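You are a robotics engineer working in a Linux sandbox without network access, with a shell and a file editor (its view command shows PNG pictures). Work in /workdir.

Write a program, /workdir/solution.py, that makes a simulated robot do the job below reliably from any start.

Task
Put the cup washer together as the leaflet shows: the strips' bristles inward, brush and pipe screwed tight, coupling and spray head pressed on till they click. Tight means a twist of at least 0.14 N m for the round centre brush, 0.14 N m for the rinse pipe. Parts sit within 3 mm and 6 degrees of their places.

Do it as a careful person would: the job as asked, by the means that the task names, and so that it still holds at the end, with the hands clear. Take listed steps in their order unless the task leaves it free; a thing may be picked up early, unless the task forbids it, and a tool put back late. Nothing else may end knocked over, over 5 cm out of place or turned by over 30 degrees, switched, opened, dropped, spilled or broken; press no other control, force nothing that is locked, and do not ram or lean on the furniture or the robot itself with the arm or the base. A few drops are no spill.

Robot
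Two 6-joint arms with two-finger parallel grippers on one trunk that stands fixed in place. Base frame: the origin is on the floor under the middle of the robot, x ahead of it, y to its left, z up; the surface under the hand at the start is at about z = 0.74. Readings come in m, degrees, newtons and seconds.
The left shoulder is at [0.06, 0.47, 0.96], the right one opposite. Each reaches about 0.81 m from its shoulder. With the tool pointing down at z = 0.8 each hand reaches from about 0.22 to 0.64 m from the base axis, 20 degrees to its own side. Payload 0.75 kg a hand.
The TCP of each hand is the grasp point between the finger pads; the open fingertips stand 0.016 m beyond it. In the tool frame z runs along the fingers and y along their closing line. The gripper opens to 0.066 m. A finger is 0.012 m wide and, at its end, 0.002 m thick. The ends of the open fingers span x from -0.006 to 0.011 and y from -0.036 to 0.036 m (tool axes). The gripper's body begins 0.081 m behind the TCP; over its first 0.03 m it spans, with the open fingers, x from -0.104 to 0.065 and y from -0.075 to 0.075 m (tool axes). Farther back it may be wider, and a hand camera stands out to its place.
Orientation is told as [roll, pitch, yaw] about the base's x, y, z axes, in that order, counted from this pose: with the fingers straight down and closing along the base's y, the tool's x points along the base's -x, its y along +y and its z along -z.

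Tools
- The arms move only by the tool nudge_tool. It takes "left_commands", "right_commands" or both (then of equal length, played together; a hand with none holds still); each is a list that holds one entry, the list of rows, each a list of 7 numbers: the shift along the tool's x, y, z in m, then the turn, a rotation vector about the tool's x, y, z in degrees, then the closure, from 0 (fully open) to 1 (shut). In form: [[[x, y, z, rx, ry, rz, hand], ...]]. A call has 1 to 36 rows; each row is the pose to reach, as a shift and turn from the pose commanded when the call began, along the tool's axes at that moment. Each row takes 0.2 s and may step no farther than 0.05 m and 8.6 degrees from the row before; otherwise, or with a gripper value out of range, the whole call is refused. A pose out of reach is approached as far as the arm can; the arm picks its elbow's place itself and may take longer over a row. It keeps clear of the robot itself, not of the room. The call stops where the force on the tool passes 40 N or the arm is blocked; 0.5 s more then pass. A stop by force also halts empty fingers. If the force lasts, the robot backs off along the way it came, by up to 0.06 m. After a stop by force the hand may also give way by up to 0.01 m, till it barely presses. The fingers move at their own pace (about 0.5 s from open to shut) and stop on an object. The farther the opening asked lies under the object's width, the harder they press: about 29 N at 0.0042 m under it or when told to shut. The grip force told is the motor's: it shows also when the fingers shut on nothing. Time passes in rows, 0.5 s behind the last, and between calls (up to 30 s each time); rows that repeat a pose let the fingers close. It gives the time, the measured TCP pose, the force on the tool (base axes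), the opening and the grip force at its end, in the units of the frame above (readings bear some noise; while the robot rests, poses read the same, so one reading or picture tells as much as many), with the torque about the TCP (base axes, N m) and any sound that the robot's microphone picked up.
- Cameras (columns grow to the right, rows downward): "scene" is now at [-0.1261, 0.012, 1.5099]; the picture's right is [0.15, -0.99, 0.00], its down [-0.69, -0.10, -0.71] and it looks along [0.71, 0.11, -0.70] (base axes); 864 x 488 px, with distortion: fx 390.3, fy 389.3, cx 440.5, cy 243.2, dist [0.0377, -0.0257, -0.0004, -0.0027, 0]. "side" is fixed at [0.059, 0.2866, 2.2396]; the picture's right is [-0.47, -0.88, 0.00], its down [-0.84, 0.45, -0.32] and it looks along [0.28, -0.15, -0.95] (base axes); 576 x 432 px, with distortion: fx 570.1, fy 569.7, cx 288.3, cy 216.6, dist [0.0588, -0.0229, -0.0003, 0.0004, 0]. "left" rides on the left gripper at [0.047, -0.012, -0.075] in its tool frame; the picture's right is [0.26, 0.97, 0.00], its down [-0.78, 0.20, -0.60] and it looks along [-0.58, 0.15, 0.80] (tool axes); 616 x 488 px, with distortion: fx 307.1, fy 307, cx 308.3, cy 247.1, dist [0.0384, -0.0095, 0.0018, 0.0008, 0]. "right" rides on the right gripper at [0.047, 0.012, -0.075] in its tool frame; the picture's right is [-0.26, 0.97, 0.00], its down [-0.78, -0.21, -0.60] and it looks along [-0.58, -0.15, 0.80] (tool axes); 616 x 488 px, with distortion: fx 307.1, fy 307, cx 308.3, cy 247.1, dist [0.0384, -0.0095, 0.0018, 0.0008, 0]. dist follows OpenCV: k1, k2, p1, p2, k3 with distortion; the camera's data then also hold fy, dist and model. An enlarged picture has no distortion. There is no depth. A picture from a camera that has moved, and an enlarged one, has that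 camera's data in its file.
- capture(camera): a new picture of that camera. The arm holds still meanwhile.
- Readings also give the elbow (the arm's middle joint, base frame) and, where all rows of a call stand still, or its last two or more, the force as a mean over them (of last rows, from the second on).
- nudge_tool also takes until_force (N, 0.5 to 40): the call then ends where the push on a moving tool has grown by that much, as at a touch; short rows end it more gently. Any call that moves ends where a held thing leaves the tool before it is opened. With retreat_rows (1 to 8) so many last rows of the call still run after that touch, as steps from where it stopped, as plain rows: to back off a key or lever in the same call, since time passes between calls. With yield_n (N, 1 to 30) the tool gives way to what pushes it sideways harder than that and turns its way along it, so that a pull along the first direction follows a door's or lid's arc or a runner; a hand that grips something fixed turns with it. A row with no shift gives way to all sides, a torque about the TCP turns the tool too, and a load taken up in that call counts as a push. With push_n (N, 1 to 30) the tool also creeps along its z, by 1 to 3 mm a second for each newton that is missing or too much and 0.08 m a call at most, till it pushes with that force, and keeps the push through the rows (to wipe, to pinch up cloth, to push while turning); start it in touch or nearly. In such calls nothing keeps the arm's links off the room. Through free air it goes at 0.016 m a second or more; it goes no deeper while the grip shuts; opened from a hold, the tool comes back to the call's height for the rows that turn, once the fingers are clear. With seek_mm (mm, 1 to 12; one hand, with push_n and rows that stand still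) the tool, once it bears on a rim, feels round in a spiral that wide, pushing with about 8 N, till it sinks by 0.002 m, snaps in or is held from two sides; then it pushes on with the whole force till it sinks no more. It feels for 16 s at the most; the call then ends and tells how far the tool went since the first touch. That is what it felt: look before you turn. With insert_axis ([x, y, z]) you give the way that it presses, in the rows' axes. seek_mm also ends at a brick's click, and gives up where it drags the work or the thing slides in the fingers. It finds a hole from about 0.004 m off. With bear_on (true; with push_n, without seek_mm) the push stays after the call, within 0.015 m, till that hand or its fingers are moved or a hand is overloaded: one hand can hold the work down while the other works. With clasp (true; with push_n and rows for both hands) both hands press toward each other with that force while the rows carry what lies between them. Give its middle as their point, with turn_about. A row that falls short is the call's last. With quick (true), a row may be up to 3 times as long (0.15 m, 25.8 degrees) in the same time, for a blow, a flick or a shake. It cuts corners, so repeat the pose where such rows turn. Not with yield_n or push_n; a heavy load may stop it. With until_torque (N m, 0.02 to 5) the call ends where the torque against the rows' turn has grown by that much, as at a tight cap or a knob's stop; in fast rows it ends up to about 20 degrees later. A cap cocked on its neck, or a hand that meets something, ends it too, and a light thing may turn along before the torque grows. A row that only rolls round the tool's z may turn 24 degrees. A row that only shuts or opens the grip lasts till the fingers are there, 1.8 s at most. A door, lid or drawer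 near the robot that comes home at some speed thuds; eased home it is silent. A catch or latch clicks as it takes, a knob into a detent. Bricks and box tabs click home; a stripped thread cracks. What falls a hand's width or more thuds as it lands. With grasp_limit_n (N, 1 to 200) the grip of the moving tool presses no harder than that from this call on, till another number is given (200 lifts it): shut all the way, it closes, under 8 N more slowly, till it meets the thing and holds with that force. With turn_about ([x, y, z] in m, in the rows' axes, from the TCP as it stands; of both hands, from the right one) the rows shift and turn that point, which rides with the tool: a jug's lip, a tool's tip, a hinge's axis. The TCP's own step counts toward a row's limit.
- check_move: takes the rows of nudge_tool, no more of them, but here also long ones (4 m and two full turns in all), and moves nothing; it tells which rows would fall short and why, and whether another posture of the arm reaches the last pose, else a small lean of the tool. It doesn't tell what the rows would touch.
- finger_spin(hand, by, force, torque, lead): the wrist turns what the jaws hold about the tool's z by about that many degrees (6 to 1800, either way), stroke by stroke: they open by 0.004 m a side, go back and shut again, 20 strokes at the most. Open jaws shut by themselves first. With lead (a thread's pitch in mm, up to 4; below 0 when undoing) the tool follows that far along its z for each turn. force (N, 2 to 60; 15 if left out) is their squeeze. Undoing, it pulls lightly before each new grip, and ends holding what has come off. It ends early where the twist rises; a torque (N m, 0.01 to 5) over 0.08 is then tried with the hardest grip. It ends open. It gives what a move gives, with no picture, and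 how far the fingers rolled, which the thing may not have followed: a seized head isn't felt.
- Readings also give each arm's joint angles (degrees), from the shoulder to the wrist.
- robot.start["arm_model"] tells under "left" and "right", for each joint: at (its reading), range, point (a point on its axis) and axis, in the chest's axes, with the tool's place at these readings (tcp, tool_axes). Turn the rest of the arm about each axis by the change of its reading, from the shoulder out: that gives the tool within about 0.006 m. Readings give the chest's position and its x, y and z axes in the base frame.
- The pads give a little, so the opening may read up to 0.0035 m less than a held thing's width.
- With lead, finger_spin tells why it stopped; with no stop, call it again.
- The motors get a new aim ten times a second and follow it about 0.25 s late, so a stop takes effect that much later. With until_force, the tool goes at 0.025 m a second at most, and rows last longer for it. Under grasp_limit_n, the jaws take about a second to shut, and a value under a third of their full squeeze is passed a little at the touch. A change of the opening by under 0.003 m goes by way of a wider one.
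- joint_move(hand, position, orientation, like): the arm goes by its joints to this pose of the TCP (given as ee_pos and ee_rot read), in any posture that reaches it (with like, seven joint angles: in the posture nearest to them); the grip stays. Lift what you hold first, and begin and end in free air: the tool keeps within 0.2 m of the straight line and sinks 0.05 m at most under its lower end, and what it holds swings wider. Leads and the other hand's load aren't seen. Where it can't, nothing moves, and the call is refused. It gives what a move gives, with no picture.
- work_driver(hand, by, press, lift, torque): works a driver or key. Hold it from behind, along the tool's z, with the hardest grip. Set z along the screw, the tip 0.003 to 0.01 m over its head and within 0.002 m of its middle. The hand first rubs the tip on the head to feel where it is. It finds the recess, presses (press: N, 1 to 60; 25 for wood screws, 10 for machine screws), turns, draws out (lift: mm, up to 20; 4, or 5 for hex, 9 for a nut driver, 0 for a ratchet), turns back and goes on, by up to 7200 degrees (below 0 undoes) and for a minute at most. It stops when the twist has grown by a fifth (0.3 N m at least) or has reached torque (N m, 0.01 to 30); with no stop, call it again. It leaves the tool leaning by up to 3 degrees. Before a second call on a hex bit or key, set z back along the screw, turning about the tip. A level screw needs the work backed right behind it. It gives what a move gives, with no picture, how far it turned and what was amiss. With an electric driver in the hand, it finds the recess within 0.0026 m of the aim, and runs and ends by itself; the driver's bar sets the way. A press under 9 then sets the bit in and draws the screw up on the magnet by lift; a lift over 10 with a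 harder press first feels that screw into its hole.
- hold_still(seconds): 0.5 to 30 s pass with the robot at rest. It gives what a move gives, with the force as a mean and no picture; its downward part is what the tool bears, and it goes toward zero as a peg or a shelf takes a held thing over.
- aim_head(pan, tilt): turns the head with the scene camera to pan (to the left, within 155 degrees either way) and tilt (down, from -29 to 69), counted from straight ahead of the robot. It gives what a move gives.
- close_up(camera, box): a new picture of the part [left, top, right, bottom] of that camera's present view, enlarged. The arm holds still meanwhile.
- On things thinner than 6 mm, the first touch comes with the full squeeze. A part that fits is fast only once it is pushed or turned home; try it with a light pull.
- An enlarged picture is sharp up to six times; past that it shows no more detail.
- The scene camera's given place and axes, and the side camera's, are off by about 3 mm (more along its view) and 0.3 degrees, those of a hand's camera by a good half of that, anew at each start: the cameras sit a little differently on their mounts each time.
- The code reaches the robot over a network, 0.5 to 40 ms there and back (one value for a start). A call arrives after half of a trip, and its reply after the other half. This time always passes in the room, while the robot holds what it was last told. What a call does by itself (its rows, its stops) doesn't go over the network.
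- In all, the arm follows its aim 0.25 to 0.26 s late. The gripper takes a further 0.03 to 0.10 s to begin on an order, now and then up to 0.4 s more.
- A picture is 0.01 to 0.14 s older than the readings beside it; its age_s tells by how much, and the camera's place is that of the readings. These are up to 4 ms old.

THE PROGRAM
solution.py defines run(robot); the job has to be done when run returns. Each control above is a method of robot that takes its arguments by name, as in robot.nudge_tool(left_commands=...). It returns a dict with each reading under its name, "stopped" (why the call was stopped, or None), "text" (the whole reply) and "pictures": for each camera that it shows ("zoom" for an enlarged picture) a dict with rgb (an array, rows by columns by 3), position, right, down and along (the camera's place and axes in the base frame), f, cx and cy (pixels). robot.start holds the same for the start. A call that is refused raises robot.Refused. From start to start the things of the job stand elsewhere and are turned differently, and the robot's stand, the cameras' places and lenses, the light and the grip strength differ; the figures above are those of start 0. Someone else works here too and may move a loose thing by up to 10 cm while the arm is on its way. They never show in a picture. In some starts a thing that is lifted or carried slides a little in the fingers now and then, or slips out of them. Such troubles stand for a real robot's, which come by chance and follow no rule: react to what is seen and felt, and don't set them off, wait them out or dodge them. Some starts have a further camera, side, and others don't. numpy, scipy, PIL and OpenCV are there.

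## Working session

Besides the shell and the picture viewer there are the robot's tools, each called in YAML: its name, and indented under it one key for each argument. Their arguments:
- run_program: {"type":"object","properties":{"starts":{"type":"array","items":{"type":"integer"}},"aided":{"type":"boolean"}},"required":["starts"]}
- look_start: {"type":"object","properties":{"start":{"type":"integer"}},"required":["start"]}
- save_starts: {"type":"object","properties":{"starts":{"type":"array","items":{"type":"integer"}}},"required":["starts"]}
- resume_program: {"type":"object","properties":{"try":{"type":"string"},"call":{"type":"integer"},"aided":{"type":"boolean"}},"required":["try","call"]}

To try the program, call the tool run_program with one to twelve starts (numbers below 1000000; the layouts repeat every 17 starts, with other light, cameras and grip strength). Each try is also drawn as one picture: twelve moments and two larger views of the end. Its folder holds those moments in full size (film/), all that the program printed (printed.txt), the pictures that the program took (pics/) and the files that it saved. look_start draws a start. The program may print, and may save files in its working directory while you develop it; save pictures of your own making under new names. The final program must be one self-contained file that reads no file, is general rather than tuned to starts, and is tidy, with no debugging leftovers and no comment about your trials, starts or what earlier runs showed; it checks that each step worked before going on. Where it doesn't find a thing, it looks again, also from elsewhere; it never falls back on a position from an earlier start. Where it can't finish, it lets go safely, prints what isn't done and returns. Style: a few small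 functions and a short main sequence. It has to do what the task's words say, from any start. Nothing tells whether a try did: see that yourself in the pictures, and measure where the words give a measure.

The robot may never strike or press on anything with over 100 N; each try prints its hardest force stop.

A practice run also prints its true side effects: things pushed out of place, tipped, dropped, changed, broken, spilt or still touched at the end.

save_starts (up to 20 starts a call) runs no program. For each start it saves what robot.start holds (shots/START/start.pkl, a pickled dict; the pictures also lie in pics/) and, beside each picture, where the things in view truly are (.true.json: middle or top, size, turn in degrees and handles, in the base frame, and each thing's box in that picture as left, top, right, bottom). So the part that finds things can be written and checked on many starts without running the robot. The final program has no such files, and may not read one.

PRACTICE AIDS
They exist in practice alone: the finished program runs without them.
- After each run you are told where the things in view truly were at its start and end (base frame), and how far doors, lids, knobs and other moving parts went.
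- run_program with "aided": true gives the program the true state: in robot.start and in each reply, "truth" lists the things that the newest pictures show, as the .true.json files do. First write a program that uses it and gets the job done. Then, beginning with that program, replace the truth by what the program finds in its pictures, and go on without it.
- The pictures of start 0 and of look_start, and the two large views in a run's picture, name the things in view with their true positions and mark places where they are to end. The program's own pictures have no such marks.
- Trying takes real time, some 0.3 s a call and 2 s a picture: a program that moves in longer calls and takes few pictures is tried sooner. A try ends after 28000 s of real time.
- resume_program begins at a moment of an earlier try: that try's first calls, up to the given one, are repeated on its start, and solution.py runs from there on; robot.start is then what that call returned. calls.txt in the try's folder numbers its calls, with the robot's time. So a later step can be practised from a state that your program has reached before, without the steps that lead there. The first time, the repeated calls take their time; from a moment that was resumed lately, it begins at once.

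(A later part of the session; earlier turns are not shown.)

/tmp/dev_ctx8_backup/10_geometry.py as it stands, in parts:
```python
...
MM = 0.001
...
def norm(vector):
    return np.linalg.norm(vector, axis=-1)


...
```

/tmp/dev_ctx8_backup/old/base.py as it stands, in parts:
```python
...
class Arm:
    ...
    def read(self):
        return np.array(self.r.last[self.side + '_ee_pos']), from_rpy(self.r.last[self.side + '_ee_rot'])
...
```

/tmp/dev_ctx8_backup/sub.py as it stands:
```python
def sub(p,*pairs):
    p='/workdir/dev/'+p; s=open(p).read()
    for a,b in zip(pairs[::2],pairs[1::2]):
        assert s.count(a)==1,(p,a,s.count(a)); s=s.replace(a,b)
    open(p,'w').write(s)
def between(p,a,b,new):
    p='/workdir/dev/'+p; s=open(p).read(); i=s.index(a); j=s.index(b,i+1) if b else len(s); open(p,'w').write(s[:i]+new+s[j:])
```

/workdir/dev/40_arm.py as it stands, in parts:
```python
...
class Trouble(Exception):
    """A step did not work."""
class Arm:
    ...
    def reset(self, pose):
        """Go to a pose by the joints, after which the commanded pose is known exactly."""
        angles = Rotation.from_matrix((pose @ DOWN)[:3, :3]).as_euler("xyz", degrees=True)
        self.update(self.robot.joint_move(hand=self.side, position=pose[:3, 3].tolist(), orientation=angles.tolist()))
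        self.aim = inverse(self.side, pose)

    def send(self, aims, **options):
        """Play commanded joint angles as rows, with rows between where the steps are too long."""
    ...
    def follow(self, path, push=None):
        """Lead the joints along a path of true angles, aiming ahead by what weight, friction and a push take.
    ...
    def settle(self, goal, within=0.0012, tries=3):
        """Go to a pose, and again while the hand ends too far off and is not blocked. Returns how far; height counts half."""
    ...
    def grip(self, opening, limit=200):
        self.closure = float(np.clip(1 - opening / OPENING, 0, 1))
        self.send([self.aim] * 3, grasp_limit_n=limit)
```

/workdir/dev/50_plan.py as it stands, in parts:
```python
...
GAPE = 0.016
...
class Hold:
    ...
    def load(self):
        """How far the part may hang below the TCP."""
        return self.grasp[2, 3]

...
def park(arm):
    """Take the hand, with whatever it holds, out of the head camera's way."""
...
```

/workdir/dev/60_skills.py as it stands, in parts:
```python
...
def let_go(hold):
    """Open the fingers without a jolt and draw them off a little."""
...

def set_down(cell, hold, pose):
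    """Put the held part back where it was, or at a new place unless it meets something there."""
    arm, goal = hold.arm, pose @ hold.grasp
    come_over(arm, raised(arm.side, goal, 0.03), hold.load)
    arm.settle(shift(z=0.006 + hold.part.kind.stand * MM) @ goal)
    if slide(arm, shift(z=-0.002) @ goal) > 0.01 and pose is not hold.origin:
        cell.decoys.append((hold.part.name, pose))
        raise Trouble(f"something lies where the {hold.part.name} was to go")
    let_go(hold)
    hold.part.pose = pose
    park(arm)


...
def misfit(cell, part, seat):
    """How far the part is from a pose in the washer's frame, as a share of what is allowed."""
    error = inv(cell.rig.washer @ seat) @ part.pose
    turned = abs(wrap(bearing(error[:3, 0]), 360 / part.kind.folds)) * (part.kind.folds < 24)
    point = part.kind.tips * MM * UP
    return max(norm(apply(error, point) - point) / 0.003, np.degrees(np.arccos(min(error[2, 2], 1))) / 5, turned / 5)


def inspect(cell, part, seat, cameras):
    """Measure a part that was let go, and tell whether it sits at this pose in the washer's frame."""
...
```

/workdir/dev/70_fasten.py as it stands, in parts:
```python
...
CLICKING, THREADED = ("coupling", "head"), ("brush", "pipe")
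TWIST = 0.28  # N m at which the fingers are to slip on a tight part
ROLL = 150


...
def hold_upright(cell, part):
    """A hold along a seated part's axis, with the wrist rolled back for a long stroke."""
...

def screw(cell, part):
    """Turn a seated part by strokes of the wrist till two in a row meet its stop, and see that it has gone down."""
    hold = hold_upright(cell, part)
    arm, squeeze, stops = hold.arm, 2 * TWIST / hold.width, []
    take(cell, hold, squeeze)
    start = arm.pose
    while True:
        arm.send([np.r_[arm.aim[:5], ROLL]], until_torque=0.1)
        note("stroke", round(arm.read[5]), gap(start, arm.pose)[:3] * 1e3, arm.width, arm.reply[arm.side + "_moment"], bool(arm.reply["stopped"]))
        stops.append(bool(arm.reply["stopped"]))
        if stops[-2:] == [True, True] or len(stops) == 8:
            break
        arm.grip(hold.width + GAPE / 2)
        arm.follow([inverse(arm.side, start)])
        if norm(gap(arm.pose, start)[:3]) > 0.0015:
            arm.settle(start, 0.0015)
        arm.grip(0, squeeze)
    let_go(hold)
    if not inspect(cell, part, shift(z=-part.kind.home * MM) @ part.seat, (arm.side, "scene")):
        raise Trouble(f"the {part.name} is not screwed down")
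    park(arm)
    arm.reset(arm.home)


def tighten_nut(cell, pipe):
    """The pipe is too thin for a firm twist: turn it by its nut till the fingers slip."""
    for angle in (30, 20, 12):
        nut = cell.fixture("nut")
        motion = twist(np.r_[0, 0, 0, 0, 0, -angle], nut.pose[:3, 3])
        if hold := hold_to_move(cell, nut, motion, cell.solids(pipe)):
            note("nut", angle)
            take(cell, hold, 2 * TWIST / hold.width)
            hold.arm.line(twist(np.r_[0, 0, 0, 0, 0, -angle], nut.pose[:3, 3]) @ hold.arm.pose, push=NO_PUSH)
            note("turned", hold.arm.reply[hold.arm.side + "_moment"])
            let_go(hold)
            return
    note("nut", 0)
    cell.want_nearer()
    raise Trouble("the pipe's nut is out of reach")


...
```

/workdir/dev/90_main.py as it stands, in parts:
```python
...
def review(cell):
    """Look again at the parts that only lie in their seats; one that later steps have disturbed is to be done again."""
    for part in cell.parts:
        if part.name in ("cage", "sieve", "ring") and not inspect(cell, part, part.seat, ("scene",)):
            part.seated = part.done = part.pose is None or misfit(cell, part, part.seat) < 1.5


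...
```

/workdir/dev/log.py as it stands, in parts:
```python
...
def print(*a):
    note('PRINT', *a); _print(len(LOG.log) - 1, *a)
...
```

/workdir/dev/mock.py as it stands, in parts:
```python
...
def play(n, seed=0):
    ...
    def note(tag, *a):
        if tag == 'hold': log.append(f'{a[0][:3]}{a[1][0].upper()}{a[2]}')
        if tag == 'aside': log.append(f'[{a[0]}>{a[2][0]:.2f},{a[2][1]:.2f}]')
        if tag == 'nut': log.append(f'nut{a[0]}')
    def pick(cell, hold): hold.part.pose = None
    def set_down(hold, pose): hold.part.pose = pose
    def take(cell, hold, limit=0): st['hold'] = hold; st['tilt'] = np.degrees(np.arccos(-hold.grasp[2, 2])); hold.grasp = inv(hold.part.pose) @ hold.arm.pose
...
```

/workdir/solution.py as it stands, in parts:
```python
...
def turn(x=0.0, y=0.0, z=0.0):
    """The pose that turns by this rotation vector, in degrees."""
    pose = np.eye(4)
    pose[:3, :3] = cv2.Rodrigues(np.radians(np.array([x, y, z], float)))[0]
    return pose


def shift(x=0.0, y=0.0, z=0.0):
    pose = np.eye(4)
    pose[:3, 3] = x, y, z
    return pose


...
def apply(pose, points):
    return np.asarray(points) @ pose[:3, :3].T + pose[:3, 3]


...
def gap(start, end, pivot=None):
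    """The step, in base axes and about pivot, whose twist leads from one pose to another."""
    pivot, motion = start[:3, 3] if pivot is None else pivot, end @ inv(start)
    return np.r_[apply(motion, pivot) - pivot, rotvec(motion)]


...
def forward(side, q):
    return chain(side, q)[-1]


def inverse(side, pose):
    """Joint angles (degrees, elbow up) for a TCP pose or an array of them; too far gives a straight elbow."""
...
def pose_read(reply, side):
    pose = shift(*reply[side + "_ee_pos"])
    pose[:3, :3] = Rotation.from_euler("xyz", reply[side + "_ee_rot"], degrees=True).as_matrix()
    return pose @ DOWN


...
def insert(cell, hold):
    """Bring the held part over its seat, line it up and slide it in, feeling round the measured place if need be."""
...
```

```bash
cd /workdir && for d in runs/024_start*; do echo $(basename $d | cut -c10-) $(grep -E " stroke | turned " $d/detail.txt | awk '{ if ($3=="turned") printf "NUT %s; ", $NF; else printf "%s:%s%s ", $4, $(NF-1), ($NF=="True"?"*":"") }' | tr -d ']'); done; tail -qn1 runs/024*/detail.txt
```

```text
170 149:0.07 150:0.04 149:0.03 24:-0.19* -147:-0.26* 150:0.07 149:0.06 149:0.05 26:-0.05* -123:-0.1* NUT -0.09;
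172 149:0.05 149:0.05 150:0.05 36:-0.24* -145:-0.26* 149:0.07 150:0.07 150:0.06 52:-0.16* -148:-0.09* NUT 0.14;
176 149:0.06 150:0.06 149:0.05 25:-0.2* -144:-0.32* 149:0.07 150:0.05 149:0.06 43:-0.13* -142:-0.22* NUT 0.1;
177 149:0.1 149:0.09 149:0.04 12:-0.15* -148:-0.17* 149:0.05 149:0.05 149:0.06 4:-0.12* -145:-0.11* NUT 0.2;
178 149:0.08 150:0.04 150:0.04 22:-0.22* -147:-0.17* 150:0.03 150:0.06 149:0.06 55:-0.08* -126:-0.07* NUT 0.27;
180 150:0.09 150:0.06 150:0.05 14:-0.19* -150:-0.26* 149:0.03 150:0.02 149:0.05 12:-0.14* -137:-0.2* NUT 0.22;
181 149:0.06 149:0.06 149:0.08 86:-0.21* -148:-0.31* 149:0.05 149:0.08 150:0.06 33:-0.08* -145:-0.08* NUT 0.18;
182 150:0.07 150:0.07 150:0.08 51:-0.19* -145:-0.21* 149:0.04 149:0.03 149:0.07 70:-0.05* -138:-0.13* NUT 0.09;
183 149:0.08 149:0.06 149:0.06 31:-0.21* -147:-0.22* 150:0.04 150:0.06 150:0.07 39:-0.09* -140:-0.11* NUT 0.17;
184 149:0.06 149:0.02 150:0.07 32:-0.19* -147:-0.2* 149:0.08 149:0.06 149:0.06 38:-0.13* -142:-0.16* NUT 0.31;
185 149:0.09 149:0.08 150:0.02 27:-0.21* -148:-0.29* 149:0.08 149:0.05 149:0.07 27:-0.08* -121:-0.09* NUT 0.12;
186 149:0.03 150:0.07 150:0.06 30:-0.21* -147:-0.18* 149:0.11 150:0.06 149:0.09 40:-0.12* -144:-0.13* NUT 0.25;
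791 t1379 END cpu 113
837 t1560 END cpu 134
774 t1407 END cpu 115
820 t1462 END cpu 140
794 t1422 END cpu 128
992 t1953 END cpu 217
811 t1442 END cpu 113
835 t1522 END cpu 132
1043 t1831 END cpu 169
750 t1338 END cpu 117
750 t1401 END cpu 114
824 t1463 END cpu 115
```

```bash
cd /workdir && for d in runs/024_start*; do echo $(basename $d | cut -c10-) "$(grep -E "refine . ring|inspected" $d/detail.txt | tail -2 | cut -d' ' -f3- | tr '\n' ';')"; done; grep -B3 -A3 " turned " runs/024_start170/detail.txt runs/024_start178/detail.txt | cut -c1-170
```

```text
170 refine s ring 0.94 [-3.5 0.4 1.2 -0 -0.6 0] ;inspected [3 -1.8 1.2] lean [0.5 -0.2] yaw 0 1.26;
172 refine s ring 0.92 [-2.6 1 1.5 -0.3 -0.4 -0] ;inspected [1.8 2 1.5] lean [0.4 0.2] yaw -0 1.07;
176 refine s ring 0.94 [-2.9 0.3 1.4 -0.1 -0.3 0] ;inspected [0.3 -2.8 1.4] lean [-0.1 -0.3] yaw -0 1.09;
177 refine s ring 0.92 [-3 0.5 1.2 -0.2 -0.4 -0] ;inspected [3 -0.9 1.2] lean [0.4 -0.2] yaw 0 1.13;
178 refine s ring 0.94 [-2.9 -0.7 1.5 -0 -0.5 -0] ;inspected [0.7 -2.9 1.5] lean [-0 -0.5] yaw -0 1.15;
180 inspected [0.2 0.3 0.6] lean [0.1 -0.2] yaw 0 0.23;inspected [0.2 0.4 0.2] lean [-0.7 0.2] yaw 0 0.16;
181 refine s ring 0.91 [-2.1 -1.2 1.5 -0 -0.4 0] ;inspected [2.3 -0.8 1.5] lean [0.2 -0.3] yaw 0 0.98;
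182 refine s ring 0.92 [-3.1 0.9 1.8 -0.2 -0.3 -0] ;inspected [2.5 2.1 1.8] lean [0.4 0.1] yaw -0 1.24;
183 refine s ring 0.93 [-2.4 1.1 2.9 -0.3 -0.3 -0] ;inspected [-2.7 -0.1 2.9] lean [-0.4 0.1] yaw 0 1.33;
184 refine s ring 0.94 [-3.2 0.2 1.6 0 -0.3 -0] ;inspected [0.1 -3.2 1.6] lean [0 -0.3] yaw 0 1.21;
185 refine s ring 0.94 [-3 -0.9 2.4 0 -0.4 -0] ;inspected [-1 -3 2.4] lean [-0.2 -0.3] yaw -0 1.34;
186 refine s ring 0.94 [-2.8 -0.1 1.8 -0 -0.4 -0] ;inspected [1.6 -2.3 1.8] lean [0.2 -0.3] yaw 0 1.13;
runs/024_start170/detail.txt-652 t1150 lock l washer 0.87
runs/024_start170/detail.txt-655 t1154 lock l washer 0.81
runs/024_start170/detail.txt-657 t1158 took left nut 0.0252 0.026
runs/024_start170/detail.txt:658 t1160 turned [0.26, 0.04, -0.09]
runs/024_start170/detail.txt-663 t1171 STEP sleeve
runs/024_start170/detail.txt-663 t1171 hold sleeve right 30 0.024
runs/024_start170/detail.txt-665 t1179 spot r sleeve 0.70 [-9.7 1.1 -2.9 -0 0.2 0]
--
runs/024_start178/detail.txt-661 t1200 lock r washer 0.90
runs/024_start178/detail.txt-663 t1203 lock r washer 0.84
runs/024_start178/detail.txt-665 t1207 took right nut 0.0248 0.026
runs/024_start178/detail.txt:666 t1209 turned [0.08, -0.08, 0.27]
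runs/024_start178/detail.txt-671 t1220 STEP sleeve
runs/024_start178/detail.txt-671 t1220 hold sleeve right 30 0.024
runs/024_start178/detail.txt-674 t1230 spot r sleeve 0.70 [0 0.6 0.1 0 0.1 0]
```

```bash
cd /workdir && export OMP_NUM_THREADS=1 OPENBLAS_NUM_THREADS=1 && cat > /tmp/nut.py <<'E'
import pickle, glob, sys, numpy as np
first=True
for d in sorted(glob.glob(f'runs/{sys.argv[1]}_start*')):
    L=pickle.load(open(d+'/log.pkl','rb')); lines=[l.split() for l in open(d+'/detail.txt')]
    def ang(n,name):
        for l in L[n::-1]:
            t={x['name']:x for x in l[2].get('truth') or []}
            if name in t and 'blue cup washer' in t:
                global first
                if first: print(t[name]); first=False
                key=[k for k in t[name] if 'turn' in k or 'yaw' in k][0]
                return round((t[name][key]-t['blue cup washer'][key])%360,1)
    st=[int(l[0]) for l in lines if len(l)>2 and l[2]=='stroke' and l[-1]=='True']; tu=[int(l[0]) for l in lines if len(l)>2 and l[2]=='turned']
    print(d[-3:],'brush',[ang(n,'round centre brush') for n in (st[0],st[0]+3,st[1],st[1]+8,len(L)-1)],'pipe',[ang(n,'rinse pipe') for n in (st[2],st[2]+3,st[3],tu[0]-1,tu[0],tu[0]+6,len(L)-1)])
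E
python3 /tmp/nut.py 024
```

```text
{'name': 'round centre brush', 'centre': [0.464, 0.087, 0.856], 'size': [0.056, 0.056, 0.151], 'yaw': 156.0, 'tilt': 0, 'foot_top_z': [0.78, 0.931]}
170 brush [333.0, 333.0, 327.0, 327.0, 327.0] pipe [277.0, 277.0, 277.0, 277.0, 268.0, 268.0, 268.0]
172 brush [31.0, 31.0, 30.0, 30.0, 30.0] pipe [37.0, 37.0, 34.0, 34.0, 22.0, 22.0, 22.0]
176 brush [242.0, 242.0, 232.0, 232.0, 232.0] pipe [165.0, 165.0, 163.0, 163.0, 153.0, 153.0, 153.0]
177 brush [261.0, 261.0, 266.0, 266.0, 266.0] pipe [313.0, 313.0, 311.0, 311.0, 311.0, 311.0, 311.0]
178 brush [249.0, 249.0, 243.0, 243.0, 242.0] pipe [105.0, 105.0, 105.0, 105.0, 90.0, 90.0, 90.0]
180 brush [168.0, 169.0, 167.0, 167.0, 167.0] pipe [171.0, 171.0, 169.0, 169.0, 155.0, 155.0, 155.0]
181 brush [268.0, 268.0, 261.0, 261.0, 261.0] pipe [269.0, 270.0, 269.0, 269.0, 261.0, 261.0, 262.0]
182 brush [351.0, 351.0, 354.0, 354.0, 354.0] pipe [344.0, 344.0, 340.0, 340.0, 328.0, 328.0, 328.0]
183 brush [62.0, 62.0, 60.0, 60.0, 61.0] pipe [134.0, 134.0, 134.0, 134.0, 122.0, 123.0, 123.0]
184 brush [307.0, 307.0, 305.0, 305.0, 305.0] pipe [158.0, 158.0, 155.0, 155.0, 147.0, 147.0, 147.0]
185 brush [160.0, 160.0, 156.0, 156.0, 155.0] pipe [156.0, 156.0, 156.0, 156.0, 149.0, 149.0, 149.0]
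186 brush [333.0, 333.0, 330.0, 330.0, 330.0] pipe [17.0, 17.0, 13.0, 13.0, 6.0, 6.0, 6.0]
```

```bash
cd /workdir && export OMP_NUM_THREADS=1 OPENBLAS_NUM_THREADS=1 && grep -B14 -A1 " turned " runs/024_start177/detail.txt | cut -c1-170; cat > /tmp/nut2.py <<'E'
import pickle, glob, sys, numpy as np
sys.path.insert(0,'.')
from solution import *
for d in sorted(glob.glob(f'runs/{sys.argv[1]}_start*')):
    L=pickle.load(open(d+'/log.pkl','rb')); lines=[l.split() for l in open(d+'/detail.txt')]
    n=[int(l[0]) for l in lines if len(l)>2 and l[2]=='turned'][0]; side=[l[3] for l in lines if len(l)>4 and l[2]=='took' and l[4]=='nut'][0]
    a,b=L[n-1][2],L[n][2]; pa,pb=pose_read(a,side),pose_read(b,side)
    T=lambda r,name:[(t['yaw'],t['centre']) for t in r['truth'] if t['name']==name]
    print(d[-3:],side,'tilt %.0f'%np.degrees(np.arccos(-pa[2,2])),gap(pa,pb)*[1e3,1e3,1e3,1,1,1],'w',a[side+'_gripper_width'],b[side+'_gripper_width'],'F',a[side+'_grasp_force'],b[side+'_grasp_force'],'M',a[side+'_moment'],b[side+'_moment'],T(a,'blue cup washer'),T(b,'blue cup washer'))
E
python3 /tmp/nut2.py 024
```

```text
630 t1105 stroke 149 [2 1.59 -1.38] 0.0125 [0.08, -0.02, 0.05] False
637 t1130 stroke 149 [1.92 1.57 -1.55] 0.0125 [0.08, 0.03, 0.05] False
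644 t1151 stroke 149 [0.632 2.01 -2.5] 0.0125 [0.07, -0.08, 0.06] False
649 t1170 stroke 4 [-1.43 3.99 -0.611] 0.0125 [-0.06, -0.05, -0.12] True
654 t1180 stroke -145 [-0.51 0.0719 -1.55] 0.0125 [-0.01, 0.03, -0.11] True
658 t1185 lock l washer 0.74
658 t1185 refine l pipe 0.87 [-0.3 0.3 -0.3 0.2 0.1 -0] 
659 t1185 lock s washer 0.79
659 t1185 refine s pipe 0.89 [0.3 -0 0.4 -0 -0.1 -0] 
659 t1185 inspected [-0.1 -0.3 0.1] lean [-0 0.2] yaw -0 0.05
662 t1192 nut 20
664 t1198 lock l washer 0.85
666 t1200 lock l washer 0.77
669 t1206 took left nut 0.0255 0.026
670 t1208 turned [0.13, 0.01, 0.2]
675 t1219 STEP sleeveTraceback (most recent call last):
  File "/tmp/nut2.py", line 9, in <module>
    print(d[-3:],side,'tilt %.0f'%np.degrees(np.arccos(-pa[2,2])),gap(pa,pb)*[1e3,1e3,1e3,1,1,1],'w',a[side+'_gripper_width'],b[side+'_gripper_width'],'F',a[side+'_grasp_force'],b[side+'_grasp_force'],'M',a[side+'_moment'],b[side+'_moment'],T(a,'blue cup washer'),T(b,'blue cup washer'))
    ~~~~~^^^^^^^^^^^^^^^^^^^^^^^^^^^^^^^^^^^^^^^^^^^^^^^^^^^^^^^^^^^^^^^^^^^^^^^^^^^^^^^^^^^^^^^^^^^^^^^^^^^^^^^^^^^^^^^^^^^^^^^^^^^^^^^^^^^^^^^^^^^^^^^^^^^^^^^^^^^^^^^^^^^^^^^^^^^^^^^^^^^^^^^^^^^^^^^^^^^^^^^^^^^^^^^^^^^^^^^^^^^^^^^^^^^^^^^^^^^^^^^^^^^^^^^^^^^^^^^^^^^^^^^^^^^^^^^^^^^^^^
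  File "/workdir/solution.py", line 2025, in print
    note('PRINT', *a); _print(len(LOG.log) - 1, *a)
    ~~~~^^^^^^^^^^^^^
  File "/workdir/solution.py", line 2005, in note
    n = len(LOG.log) - 1
            ^^^
NameError: name 'LOG' is not defined. Did you mean: 'Log'?
```

```bash
cd /workdir && export OMP_NUM_THREADS=1 OPENBLAS_NUM_THREADS=1 && sed -i 's/^from solution import \*/from solution import pose_read, gap/' /tmp/nut2.py && python3 /tmp/nut2.py 024
```

```text
170 left tilt 46 [-0.9 0.3 -1.2 0.292 0.464 -30.1] w 0.0252 0.0249 F 20.1 18.9 M [0.25, 0.1, 0.09] [0.26, 0.04, -0.09] [(-156.0, [0.415, 0.127, 0.817])] [(-156.0, [0.415, 0.127, 0.817])]
172 left tilt 43 [2.4 1.5 -1.8 1.28 1.18 -29.4] w 0.0254 0.0248 F 18.2 19.8 M [-0.04, 0.09, -0.09] [0.09, 0.1, 0.14] [(111.0, [0.378, -0.03, 0.817])] [(111.0, [0.378, -0.03, 0.817])]
176 right tilt 45 [4.1 3.6 1.4 0.757 -0.711 -29.7] w 0.0254 0.0248 F 18.6 19.1 M [0.19, -0.02, 0.01] [-0.09, -0.13, 0.1] [(-101.0, [0.365, -0.004, 0.817])] [(-101.0, [0.365, -0.004, 0.817])]
177 left tilt 48 [-5.9 4.4 -4.6 1.5 0.915 -20] w 0.0255 0.0247 F 19.7 19.4 M [0.16, -0.03, 0.16] [0.13, 0.01, 0.2] [(-174.0, [0.4, 0.119, 0.817])] [(-174.0, [0.4, 0.119, 0.817])]
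178 right tilt 41 [-1 0.9 1.9 0.163 -1.04 -19.6] w 0.0248 0.025 F 21.3 21.4 M [0.1, 0.04, 0.0] [0.08, -0.08, 0.27] [(-89.0, [0.395, 0.032, 0.817])] [(-89.0, [0.395, 0.032, 0.817])]
180 right tilt 40 [-2.9 0.6 -3.5 -1.35 1.16 -19.2] w 0.025 0.0252 F 18.8 20.0 M [0.11, -0.01, 0.13] [0.01, -0.06, 0.22] [(-89.0, [0.417, 0.036, 0.817])] [(-89.0, [0.417, 0.036, 0.817])]
181 left tilt 45 [-1.7 0.1 -0.6 0.2 0.216 -30.5] w 0.0254 0.0247 F 19.5 18.5 M [-0.07, -0.06, -0.04] [0.05, -0.03, 0.18] [(-131.0, [0.409, 0.083, 0.817])] [(-131.0, [0.409, 0.083, 0.817])]
182 left tilt 44 [0.3 1 -1.7 0.577 0.413 -29.8] w 0.0248 0.0248 F 19.3 19.1 M [-0.03, 0.07, -0.16] [-0.01, -0.02, 0.09] [(124.0, [0.41, 0.008, 0.817])] [(124.0, [0.41, 0.008, 0.817])]
183 right tilt 43 [1.4 -3.5 -1.9 -1.21 0.974 -30] w 0.0247 0.0255 F 19.1 21.1 M [0.1, -0.04, -0.06] [-0.09, 0.05, 0.17] [(-28.0, [0.411, -0.081, 0.817])] [(-28.0, [0.411, -0.081, 0.817])]
184 right tilt 39 [-1.8 0.7 -1.2 -0.794 0.486 -19.3] w 0.0255 0.0247 F 21.4 19.2 M [-0.03, -0.04, 0.07] [0.06, 0.0, 0.31] [(-96.0, [0.412, 0.034, 0.817])] [(-96.0, [0.412, 0.034, 0.817])]
185 right tilt 45 [-1.2 0.7 0.1 0.213 -0.28 -29.8] w 0.0253 0.0248 F 19.0 17.5 M [0.05, -0.01, 0.03] [0.06, 0.0, 0.12] [(-55.0, [0.391, -0.004, 0.817])] [(-55.0, [0.391, -0.004, 0.817])]
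186 right tilt 44 [1.4 1.1 -0.2 -0.36 0.0376 -29.4] w 0.0254 0.0247 F 18.8 19.2 M [0.08, -0.03, 0.06] [0.04, -0.07, 0.25] [(-123.0, [0.391, 0.054, 0.817])] [(-123.0, [0.391, 0.054, 0.817])]
```

```bash
cd /workdir && export OMP_NUM_THREADS=1 OPENBLAS_NUM_THREADS=1 && cat dev/25_shapes.py | sed -n 1,68p | grep -n -E "nut|boss|pipe|STUD" ; cat > /tmp/nut3.py <<'E'
import pickle, glob, sys, numpy as np
sys.path.insert(0,'.')
import solution as S
for d in sorted(glob.glob(f'runs/{sys.argv[1]}_start*')):
    L=pickle.load(open(d+'/log.pkl','rb')); lines=[l.split() for l in open(d+'/detail.txt')]
    n=[int(l[0]) for l in lines if len(l)>2 and l[2]=='turned'][0]; side=[l[3] for l in lines if len(l)>4 and l[2]=='took' and l[4]=='nut'][0]
    out=[]
    for k in (n-2,n-1,n):
        r=L[k][2]; st=r['rig']; q=S.inverse(side,S.pose_read(r,side))+st[0 if side=='left' else 1]; P=S.forward(side,q)
        W=S.shift(z=S.TABLE)@S.shift(*st[-1,:3])@S.turn(*st[-1,3:]); nut=W@S.shift(*np.array([*S.STUD,46])*1e-3)
        pad=S.apply(P,S.PAD)-nut[:3,3]; low=S.apply(P,[(0,0,0.016),(0.008,0,0.016)])[:,2].min()-nut[2,3]
        loc=P[:3,:3].T@np.r_[pad[:2],0]
        out.append(f'pad {np.round(pad[:2]*1e3,1)} y {loc[1]*1e3:.1f} low {low*1e3:.1f}')
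    print(d[-3:],side[0],' | '.join(out),q.round(0),'F',L[n][2][side+'_contact_force'])
E
python3 /tmp/nut3.py 024
```

```text
3:POT, CAGE, SIEVE, STUD, NIPPLE = (-66, 0), (26, -54), (118, -52), (74, 0), (120.2, 54.2)
14:    shape.drum(12.8, DECK, 46, STUD).drum(4.5, 46, 59.3, STUD, top=1.2)
24:def pipe_on(shape, at=(0, 0), z=0):
45:WASHER, WASHER_WITH_PIPE = washer_shape(), pipe_on(washer_shape(), STUD, 46)
58:    "pipe": pipe_on(Shape()),
62:    "nut": pipe_on(Shape()),
64:    "boss": Shape().tube(12.8, 0, 25),
170 l pad [-0.2 -0.5] y -0.4 low 3.1 | pad [0.5 -0.7] y -0.8 low 3.5 | pad [1.4 -1.1] y -0.5 low 3.6 [-64 28 119 95 29 -129] F [0.4, 3.3, -1.0]
172 l pad [1.2 0.1] y 1.2 low 3.2 | pad [-0.1 0.5] y -0.1 low 3.1 | pad [-1.9 -1.5] y -0.5 low 3.0 [-40 46 79 -51 65 116] F [-0.1, -0.3, 0.9]
176 r pad [0.1 0] y -0.0 low 3.1 | pad [0.9 -0.2] y -0.7 low 4.1 | pad [2.6 0.4] y 0.2 low 3.9 [68 34 106 -71 43 121] F [3.7, 4.4, -0.9]
177 l pad [0.4 -0.2] y -0.1 low 4.5 | pad [0.6 0.4] y 0.4 low 4.3 | pad [1.6 -0.3] y 0.5 low 4.0 [-65 24 127 110 27 -140] F [-2.6, 3.6, 1.2]
178 r pad [-0.8 0.2] y 0.6 low 3.8 | pad [-1.1 0.4] y 1.0 low 3.9 | pad [-1.9 0.7] y 1.1 low 3.7 [62 38 93 -59 36 96] F [0.6, -0.5, 1.6]
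180 r pad [-0.1 -1] y -0.8 low 5.1 | pad [-0 -0.2] y -0.2 low 5.7 | pad [-1.4 -0.5] y -0.2 low 5.6 [61 39 92 -58 36 95] F [-0.3, -2.1, -0.3]
181 l pad [0.8 -0.7] y -0.9 low 4.4 | pad [0.6 -1.1] y -1.2 low 4.1 | pad [1.5 -2.1] y -1.8 low 3.9 [-69 38 96 68 40 -111] F [2.9, -4.8, 0.0]
182 l pad [0.1 -1.1] y 0.1 low 4.3 | pad [-1.1 -1.8] y -1.2 low 4.0 | pad [-3.1 -3.2] y -1.4 low 3.9 [-36 40 92 -58 56 118] F [1.6, -4.0, 0.0]
183 r pad [-0.7 0.1] y 0.6 low 2.2 | pad [0.1 0.7] y -0.4 low 3.2 | pad [0.9 -0.8] y -0.9 low 3.2 [28 42 86 53 47 -101] F [-0.5, -2.0, 0.3]
184 r pad [0.2 -0.2] y -0.3 low 4.1 | pad [-0.6 0] y 0.3 low 3.6 | pad [0.4 0.2] y 0.2 low 3.8 [63 40 89 -55 41 98] F [2.6, 1.1, 0.3]
185 r pad [-0.4 -0.5] y 0.6 low 3.1 | pad [-0.2 -0.6] y 0.4 low 3.1 | pad [0.2 -0.6] y -0.3 low 3.0 [37 37 99 76 30 -107] F [-1.0, -0.8, 1.0]
186 r pad [0.8 0.1] y -0.1 low 4.3 | pad [1.9 -0.2] y -0.6 low 5.1 | pad [2.7 -1.3] y -0.5 low 5.1 [73 50 71 -50 68 113] F [1.8, -0.1, -1.5]
```

```bash
cd /workdir && export OMP_NUM_THREADS=1 OPENBLAS_NUM_THREADS=1 && cat > /tmp/nut4.py <<'E'
import pickle, glob, sys, numpy as np
for d in sorted(glob.glob(f'runs/{sys.argv[1]}_start*')):
    L=pickle.load(open(d+'/log.pkl','rb')); lines=[l.split() for l in open(d+'/detail.txt')]
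    def ang(n,name):
        t={x['name']:x for x in L[n][2].get('truth') or []}
        return (t[name]['yaw']-t['blue cup washer']['yaw'])%360 if name in t else np.nan
    tk=[(int(l[0]),l[3]) for l in lines if len(l)>4 and l[2]=='took' and l[4]=='pipe'][-1]; st=[int(l[0]) for l in lines if len(l)>2 and l[2]=='stroke'][-5:]; tu=[int(l[0]) for l in lines if len(l)>2 and l[2]=='turned'][0]
    a=[ang(n,'rinse pipe') for n in [tk[0]]+st+[tu]]; steps=[(x-y)%360 for x,y in zip(a,a[1:])]; steps=[s-360 if s>350 else s for s in steps]
    print(d[-3:],'F',[L[n][2][tk[1]+'_grasp_force'] for n in st],'steps',steps,'total',sum(steps[:-1]),sum(steps),[L[n][2]['stopped'][:60] for n in st[-2:]][0])
E
python3 /tmp/nut4.py 024; python3 - <<'E'
import pickle
L=pickle.load(open('/workdir/runs/024_start177/log.pkl','rb')); print(L[649][2]['text'][:700])
E
```

```text
170 F [25.5, 25.3, 26.1, 25.9, 25.6] steps [294.0, 299.0, 299.0, 174.0, 0.0, 9.0] total 1066.0 1075.0 stopped in row 23 (left hand): the torque grew by the amount
172 F [33.1, 33.1, 33.3, 33.2, 33.1] steps [300.0, 300.0, 301.0, 182.0, 3.0, 12.0] total 1086.0 1098.0 stopped in row 26 (left hand): the torque grew by the amount
176 F [32.9, 33.3, 33.5, 33.2, 32.8] steps [298.0, 298.0, 298.0, 194.0, 2.0, 10.0] total 1090.0 1100.0 stopped in row 25 (right hand): the torque grew by the amoun
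177 F [33.3, 33.3, 32.5, 33.2, 32.8] steps [302.0, 302.0, 303.0, 157.0, 2.0, 0.0] total 1066.0 1066.0 stopped in row 20 (left hand): the torque grew by the amount
178 F [24.0, 23.9, 23.9, 23.5, 23.8] steps [301.0, 301.0, 301.0, 177.0, 0.0, 15.0] total 1080.0 1095.0 stopped in row 27 (right hand): the torque grew by the amoun
180 F [33.6, 33.1, 33.1, 33.2, 32.9] steps [300.0, 300.0, 301.0, 162.0, 2.0, 14.0] total 1065.0 1079.0 stopped in row 21 (right hand): the torque grew by the amoun
181 F [24.6, 25.5, 25.1, 24.9, 25.0] steps [300.0, 298.0, 300.0, 183.0, 0.0, 8.0] total 1081.0 1089.0 stopped in row 24 (left hand): the torque grew by the amount
182 F [33.2, 33.0, 33.1, 33.0, 33.6] steps [292.0, 296.0, 297.0, 195.0, 4.0, 12.0] total 1084.0 1096.0 stopped in row 28 (left hand): the torque grew by the amount
183 F [33.2, 33.0, 32.9, 33.3, 33.3] steps [296.0, 299.0, 299.0, 189.0, 0.0, 12.0] total 1083.0 1095.0 stopped in row 25 (right hand): the torque grew by the amoun
184 F [23.8, 24.3, 23.6, 23.8, 23.9] steps [296.0, 297.0, 299.0, 189.0, 3.0, 8.0] total 1084.0 1092.0 stopped in row 24 (right hand): the torque grew by the amoun
185 F [33.1, 33.4, 32.9, 33.6, 32.7] steps [295.0, 298.0, 298.0, 178.0, 0.0, 7.0] total 1069.0 1076.0 stopped in row 23 (right hand): the torque grew by the amoun
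186 F [33.1, 33.0, 33.0, 32.7, 32.9] steps [296.0, 298.0, 298.0, 187.0, 4.0, 7.0] total 1083.0 1090.0 stopped in row 25 (right hand): the torque grew by the amoun
t: 1170.0
left_ee_pos: [0.327, 0.1043, 0.8929]
left_ee_rot: [6.9, 0.1, -63.7]
left_contact_force: [1.0, 0.3, -0.5]
left_moment: [-0.06, -0.05, -0.12]
left_gripper_width: 0.0125
left_grasp_force: 33.2
left_joint angles: [56.9, 23.6, 0.0, 89.9, -7.5, 66.0, -3.8]
left_elbow: [0.1552, 0.324, 1.2108]
right_ee_pos: [0.2882, -0.5536, 1.0928]
right_ee_rot: [0.5, -0.9, -21.4]
right_contact_force: [0.3, 0.0, -0.4]
right_moment: [0.02, 0.0, -0.03]
right_gripper_width: 0.0217
right_grasp_force: 0.1
right_joint angles: [-20.5, -22.3, 0.0, 106.0, 0.5, 95.3, 0.9]
right_elbow: [0.0049, -0.4501, 1.2599]
left joints allow a turn about the tool's z of: [170.0, -170.0]
chest position: [0.0, 0.0001, 0.96]
chest 
```

```bash
cd /workdir && grep -E " stroke | took .* (brush|pipe)" runs/024_start177/detail.txt runs/024_start182/detail.txt | cut -c9-120; sed -n 300,312p runs/024_start177/calls.txt | cut -c1-160; cp solution.py /tmp/solution_dev.py; cat > dev/x_torque.py <<'E'
def run(robot):
    r = robot.start
    side = max(("left", "right"), key=lambda s: r[s + "_grasp_force"])
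    def yaw(r):
        t = {x['name']: x['yaw'] for x in r.get('truth') or []}
        return [(t[n] - t.get('blue cup washer', 0)) % 360 for n in ('round centre brush', 'rinse pipe') if n in t]
    def go(turn, closure, **kw):
        r = robot.nudge_tool(**{side + "_commands": [[[0, 0, 0, 0, 0, turn, closure]] * 4]}, **kw)
        print(turn, closure, 'q', r[side + "_joint angles"][-1], 'M', r[side + "_moment"][2], 'F', r[side + "_grasp_force"], yaw(r), r['stopped'] or '', 'HEARD' * ('heard' in r['text']))
        return r
    print(side, r[side + "_joint angles"][-1], r[side + "_moment"], yaw(r))
    opened = 1 - (r[side + "_gripper_width"] + 0.009) / 0.066
    go(0, opened)
    for _ in range(3): go(3, opened)
    go(0, 1, grasp_limit_n=200)
    for _ in range(22): go(3, 1)
    for _ in range(22): go(-3, 1)
E
cp dev/x_torque.py solution.py
```

```text
_start177/detail.txt:210 t400 took right brush 0.0251 0.026
_start177/detail.txt:260 t472 took left brush 0.0251 0.026
_start177/detail.txt:262 t486 stroke 149 [1.94 2.51 -1.16] 0.0251 [0.08, 0.02, 0.1] False
_start177/detail.txt:271 t516 stroke 149 [2.66 2.04 -2.29] 0.0251 [-0.01, 0.05, 0.09] False
_start177/detail.txt:277 t541 stroke 149 [1.95 2.12 -1.96] 0.0251 [0.13, 0.03, 0.04] False
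_start177/detail.txt:283 t559 stroke 12 [-1.59 4.89 -3.05] 0.0251 [0.0, 0.05, -0.15] True
_start177/detail.txt:287 t568 stroke -148 [-0.268 1.4 -0.785] 0.0251 [0.06, 0.07, -0.17] True
_start177/detail.txt:591 t1039 took right pipe 0.0129 0.014
_start177/detail.txt:628 t1097 took left pipe 0.0129 0.014
_start177/detail.txt:630 t1105 stroke 149 [2 1.59 -1.38] 0.0125 [0.08, -0.02, 0.05] False
_start177/detail.txt:637 t1130 stroke 149 [1.92 1.57 -1.55] 0.0125 [0.08, 0.03, 0.05] False
_start177/detail.txt:644 t1151 stroke 149 [0.632 2.01 -2.5] 0.0125 [0.07, -0.08, 0.06] False
_start177/detail.txt:649 t1170 stroke 4 [-1.43 3.99 -0.611] 0.0125 [-0.06, -0.05, -0.12] True
_start177/detail.txt:654 t1180 stroke -145 [-0.51 0.0719 -1.55] 0.0125 [-0.01, 0.03, -0.11] True
_start182/detail.txt:255 t493 took right brush 0.0252 0.026
_start182/detail.txt:299 t562 took left brush 0.0252 0.026
_start182/detail.txt:301 t571 stroke 150 [1.8 0.825 -1.32] 0.0248 [-0.07, 0.02, 0.07] False
_start182/detail.txt:307 t594 stroke 150 [-0.217 1.29 -0.991] 0.0248 [-0.17, 0.02, 0.07] False
_start182/detail.txt:313 t615 stroke 150 [1.39 1.11 -1.21] 0.0248 [0.04, 0.06, 0.08] False
_start182/detail.txt:318 t632 stroke 51 [0.0772 1.89 -1.79] 0.0248 [0.09, 0.05, -0.19] True
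_start182/detail.txt:323 t644 stroke -145 [0.199 -0.0905 -0.514] 0.0252 [0.03, -0.02, -0.21] True
_start182/detail.txt:598 t1078 took right pipe 0.0128 0.014
_start182/detail.txt:632 t1133 took left pipe 0.0128 0.014
_start182/detail.txt:634 t1142 stroke 149 [1.6 0.719 -1.71] 0.0128 [0.11, 0.01, 0.04] False
_start182/detail.txt:640 t1162 stroke 149 [1.4 0.61 -1.11] 0.0128 [0.08, 0.05, 0.03] False
_start182/detail.txt:647 t1186 stroke 149 [0.797 0.517 -2.32] 0.0128 [0.07, -0.01, 0.07] False
_start182/detail.txt:652 t1204 stroke 70 [0.871 1.79 -0.911] 0.0128 [-0.12, -0.06, -0.05] True
_start182/detail.txt:656 t1215 stroke -138 [0.497 0.588 -0.286] 0.0128 [0.03, 0.0, -0.13] True
300 590.0 s nudge_tool
301 591.3 s nudge_tool
302 592.6 s nudge_tool
303 594.2 s nudge_tool
304 597.1 s nudge_tool
305 601.0 s nudge_tool
306 602.7 s nudge_tool
307 604.0 s nudge_tool
308 605.5 s nudge_tool
309 606.9 s nudge_tool
310 608.2 s nudge_tool
311 609.5 s nudge_tool
312 610.8 s nudge_tool
```

resume_program:
  try: "024_start177"
  call: 287
  aided: true

```text
start 177: the program ran to its end; ended at 632 s after 49 calls; force stops 0; side effects: none; picture: runs/025_start177/film.png
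truly, at the start (base frame, m): blue cup washer middle [0.493, -0.006, 0.817], turned 166.0 degrees; brush strip middle [0.578, 0.375, 0.826], turned -71.0 degrees; brush strip middle [0.595, 0.326, 0.826], turned -71.0 degrees; brush strip middle [0.612, 0.277, 0.826], turned -71.0 degrees; brush strip middle [0.629, 0.227, 0.826], turned -71.0 degrees; grey pot ring middle [0.436, 0.272, 0.757], turned 59.0 degrees; drain sieve middle [0.283, 0.059, 0.754], turned -152.0 degrees; orange tablet cage middle [0.539, -0.165, 0.759], turned -38.0 degrees; white valve sleeve middle [0.443, -0.179, 0.753], turned 177.0 degrees; green cup rest middle [0.361, -0.31, 0.749], turned -169.0 degrees; round centre brush middle [0.654, -0.205, 0.831], turned 73.0 degrees; brass hose coupling middle [0.274, -0.205, 0.768], turned -9.0 degrees; rinse pipe middle [0.627, -0.291, 0.818], turned 73.0 degrees; yellow spray head middle [0.515, -0.289, 0.751], turned -97.0 degrees; peg holder middle [0.641, -0.245, 0.755], turned -107.0 degrees
truly, at the end (base frame, m): blue cup washer middle [0.406, 0.078, 0.817], turned -179.0 degrees; brush strip middle [0.578, 0.375, 0.826], turned -71.0 degrees; brush strip middle [0.595, 0.326, 0.826], turned -71.0 degrees; brush strip middle [0.612, 0.277, 0.826], turned -71.0 degrees; brush strip middle [0.629, 0.227, 0.826], turned -71.0 degrees; grey pot ring middle [0.436, 0.272, 0.757], turned 59.0 degrees; drain sieve middle [0.287, 0.127, 0.788], turned 50.0 degrees; orange tablet cage middle [0.379, 0.131, 0.793], turned 136.0 degrees; white valve sleeve middle [0.443, -0.179, 0.753], turned 177.0 degrees; green cup rest middle [0.361, -0.31, 0.749], turned -169.0 degrees; round centre brush middle [0.472, 0.08, 0.856], turned 72.0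 degrees; brass hose coupling middle [0.288, 0.021, 0.808], turned 21.0 degrees; rinse pipe middle [0.627, -0.291, 0.818], turned 73.0 degrees; yellow spray head middle [0.515, -0.289, 0.751], turned -97.0 degrees; brush strip holder middle [0.609, 0.303, 0.757], turned -71.0 degrees; herb dip middle [0.365, -0.585, 0.751], turned -89.0 degrees
left 147.9 [0.03, 0.07, -0.16] [266.0, 252.0]
0 0.4833333333333334 q 148.5 M -0.04 F 0.0 [266.0, 252.0]  
3 0.4833333333333334 q 146.2 M 0.04 F 0.1 [266.0, 252.0]  
3 0.4833333333333334 q 143.3 M 0.02 F 0.1 [266.0, 252.0]  
3 0.4833333333333334 q 140.2 M 0.03 F 0.1 [266.0, 252.0]  
0 1 q 140.1 M 0.13 F 33.3 [266.0, 252.0]  
3 1 q 137.8 M 0.22 F 32.9 [264.0, 252.0]  
3 1 q 134.8 M 0.21 F 33.3 [261.0, 252.0]  
3 1 q 131.9 M 0.27 F 32.8 [258.0, 252.0]  
3 1 q 129.0 M 0.29 F 33.0 [255.0, 252.0]  
3 1 q 125.7 M 0.29 F 33.1 [252.0, 252.0]  
3 1 q 123.0 M 0.39 F 33.4 [251.0, 252.0]  
3 1 q 120.0 M 0.32 F 33.2 [251.0, 252.0]  
3 1 q 116.6 M 0.28 F 33.6 [251.0, 252.0]  
3 1 q 113.9 M 0.22 F 33.0 [251.0, 252.0]  
3 1 q 110.7 M 0.26 F 33.0 [251.0, 252.0]  
3 1 q 107.8 M 0.36 F 32.9 [251.0, 252.0]  
3 1 q 105.0 M 0.56 F 32.9 [251.0, 252.0]  
3 1 q 101.8 M 0.39 F 33.7 [251.0, 252.0]  
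3 1 q 98.2 M 0.01 F 33.2 [251.0, 252.0]  
3 1 q 95.4 M 0.05 F 32.8 [251.0, 252.0]  
3 1 q 92.3 M 0.09 F 33.0 [251.0, 252.0]  
3 1 q 89.7 M 0.15 F 33.1 [251.0, 252.0]  
3 1 q 86.2 M 0.22 F 32.5 [251.0, 252.0]  
3 1 q 82.9 M 0.0 F 25.6 [251.0, 252.0] stopped in row 4 (left hand): the held thing left the tool; the commanded pose is now the measured one 
3 1 q 80.3 M 0.03 F 26.3 [251.0, 252.0]  
3 1 q 77.4 M 0.03 F 26.4 [251.0, 252.0]  
3 1 q 74.3 M 0.03 F 25.4 [251.0, 252.0]  
-3 1 q 76.6 M 0.01 F 25.7 [251.0, 252.0]  
-3 1 q 79.3 M -0.07 F 25.7 [251.0, 252.0]  
-3 1 q 82.8 M 0.02 F 25.7 [251.0, 252.0]  
-3 1 q 85.8 M -0.03 F 25.5 [251.0, 252.0]  
-3 1 q 88.3 M -0.03 F 25.7 [251.0, 252.0]  
-3 1 q 91.6 M -0.03 F 25.5 [251.0, 252.0]  
-3 1 q 94.9 M -0.03 F 25.8 [251.0, 252.0]  
-3 1 q 97.7 M -0.03 F 25.7 [251.0, 252.0]  
-3 1 q 100.8 M -0.03 F 25.9 [251.0, 252.0]  
-3 1 q 103.7 M -0.03 F 25.7 [251.0, 252.0]  
-3 1 q 106.7 M 0.0 F 26.0 [251.0, 252.0]  
-3 1 q 109.5 M -0.01 F 25.6 [251.0, 252.0]  
-3 1 q 112.7 M -0.05 F 25.4 [251.0, 252.0]  
-3 1 q 115.5 M -0.01 F 25.8 [251.0, 252.0]  
-3 1 q 118.7 M -0.06 F 25.7 [251.0, 252.0]  
-3 1 q 121.3 M -0.05 F 26.0 [251.0, 252.0]  
-3 1 q 124.5 M 0.0 F 26.1 [251.0, 252.0]  
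-3 1 q 127.6 M -0.02 F 25.9 [251.0, 252.0]  
-3 1 q 130.6 M -0.04 F 25.8 [251.0, 252.0]  
-3 1 q 133.5 M 0.0 F 25.6 [251.0, 252.0]  
-3 1 q 136.4 M -0.04 F 25.6 [251.0, 252.0]  
-3 1 q 139.6 M -0.03 F 26.0 [251.0, 252.0]
```

```bash
cd /workdir && export OMP_NUM_THREADS=1 OPENBLAS_NUM_THREADS=1
python3 - <<'E'
import sys; sys.path.insert(0,'dev')
from sub import *
sub('70_fasten.py', '''TWIST = 0.28  # N m at which the fingers are to slip on a tight part
ROLL = 150
''', '''TIGHT, WRIST_FRICTION = 0.14, 0.04
SQUEEZE = 27  # with this the fingers slip round the brush or the pipe's nut well above TIGHT, and spare the thread
ROLL = 150
''')
between('70_fasten.py', 'def screw(cell, part):', 'def tighten_nut(', '''def wind(hold, squeeze):
    """Turn the held part by strokes of the wrist till two in a row meet its stop, then on till the fingers slip.

    Returns the twist that is left at the end.
    """
    arm, start, stops = hold.arm, hold.arm.pose, []
    for _ in range(8):
        arm.send([np.r_[arm.aim[:5], ROLL]], until_torque=0.1)
        note("stroke", round(arm.read[5]), gap(start, arm.pose)[:3] * 1e3, arm.width, arm.reply[arm.side + "_moment"], bool(arm.reply["stopped"]))
        stops.append(bool(arm.reply["stopped"]))
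        if stops[-2:] == [True, True]:
            break
        arm.grip(hold.width + GAPE / 2)
        arm.follow([inverse(arm.side, start)])
        if norm(gap(arm.pose, start)[:3]) > 0.0015:
            arm.settle(start, 0.0015)
        arm.grip(0, squeeze)
    arm.send([arm.aim + np.r_[0, 0, 0, 0, 0, min(angle, ROLL - arm.aim[5])] for angle in (6, 12, 17, 21, 24, 24, 24)])
    note("wound", round(arm.read[5]), gap(start, arm.pose)[:3] * 1e3, arm.width, arm.reply[arm.side + "_moment"])
    return arm.reply[arm.side + "_moment"][2] - WRIST_FRICTION


def screw(cell, part):
    """Screw a seated part on, and see that it has gone down."""
    hold, squeeze = hold_upright(cell, part), SQUEEZE if part.name == "brush" else 200
    take(cell, hold, squeeze)
    twisted = wind(hold, squeeze)
    let_go(hold)
    if not inspect(cell, part, shift(z=-part.kind.home * MM) @ part.seat, (hold.arm.side, "scene")):
        raise Trouble(f"the {part.name} is not screwed down")
    if part.name == "brush" and twisted < TIGHT:
        raise Trouble("the brush is not tight")
    park(hold.arm)
    hold.arm.reset(hold.arm.home)


''')
sub('70_fasten.py', 'take(cell, hold, 2 * TWIST / hold.width)', 'take(cell, hold, SQUEEZE)')
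sub('90_main.py', 'misfit(cell, part, part.seat) < 1.5', 'misfit(cell, part, part.seat) < 2')
sub('mock.py', 'def set_down(hold, pose)', 'def set_down(cell, hold, pose)')
E
dev/build.sh dev; awk '$3=="STEP"{n++} n==9' runs/024_start178/detail.txt | grep -v -E " lock | refine | held " | cut -c1-130 | head -50
```

```text
2050 solution.py
437 t815 STEP strip
437 t815 hold strip left 5 0.006
439 t820 spot l strip 0.79 [1 -3 2.5 -0.8 -1.9 -2.8]
442 t823 spot l strip 0.81 [-0.3 -3.5 0.6 -1.1 0 -0.6]
445 t828 took left strip 0.006 0.006
454 t848 = [-1.3 4.2 140] lean [0.9 -2.1] yaw 2
458 t851 = [0.1 0.6 121] lean [0.6 -0.4] yaw 1
465 t862 entered [-1.1 1.6 -0.7 -0.3 0.2 0]
476 t877 entered [-0.3 1.1 -1.1 -0.6 -0.7 0.2]
483 t887 entered [-0.2 -0.1 -0.6 -0.9 -0.7 0.3]
488 t890 = [-0.4 1.2 125] lean [0.1 -0.7] yaw 0
495 t901 entered [-0.6 0.9 -0.5 -0.6 -0.6 0.3]
505 t916 entered [0.1 0.5 -0.3 -0.7 -0.6 0.1]
511 t924 entered [-0.6 -0.2 0.1 -0.8 -0.8 0.2]
516 t928 = [3.4 -14.4 124] lean [-1.6 6.2] yaw -2
521 t932 = [-0.5 0.1 122] lean [0.2 -0.1] yaw -1
526 t940 entered [-0.4 0.4 -8.1 -0 0.1 0]
529 t940 = [-0.6 0.2 110] lean [-0.6 0.2] yaw 0
530 t942 slid 110 8 0 8.5
531 t944 slid 102 17 0 16.1
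532 t946 slid 85.4 25 0 23.6
533 t947 slid 61.8 25 0 24.5
534 t949 slid 37.3 25 0 24.6
535 t951 slid 12.7 12.7 0 12.4
541 t955 inspected [-1.6 -0.8 -0] lean [0.9 0.2] yaw 0 0.19
```

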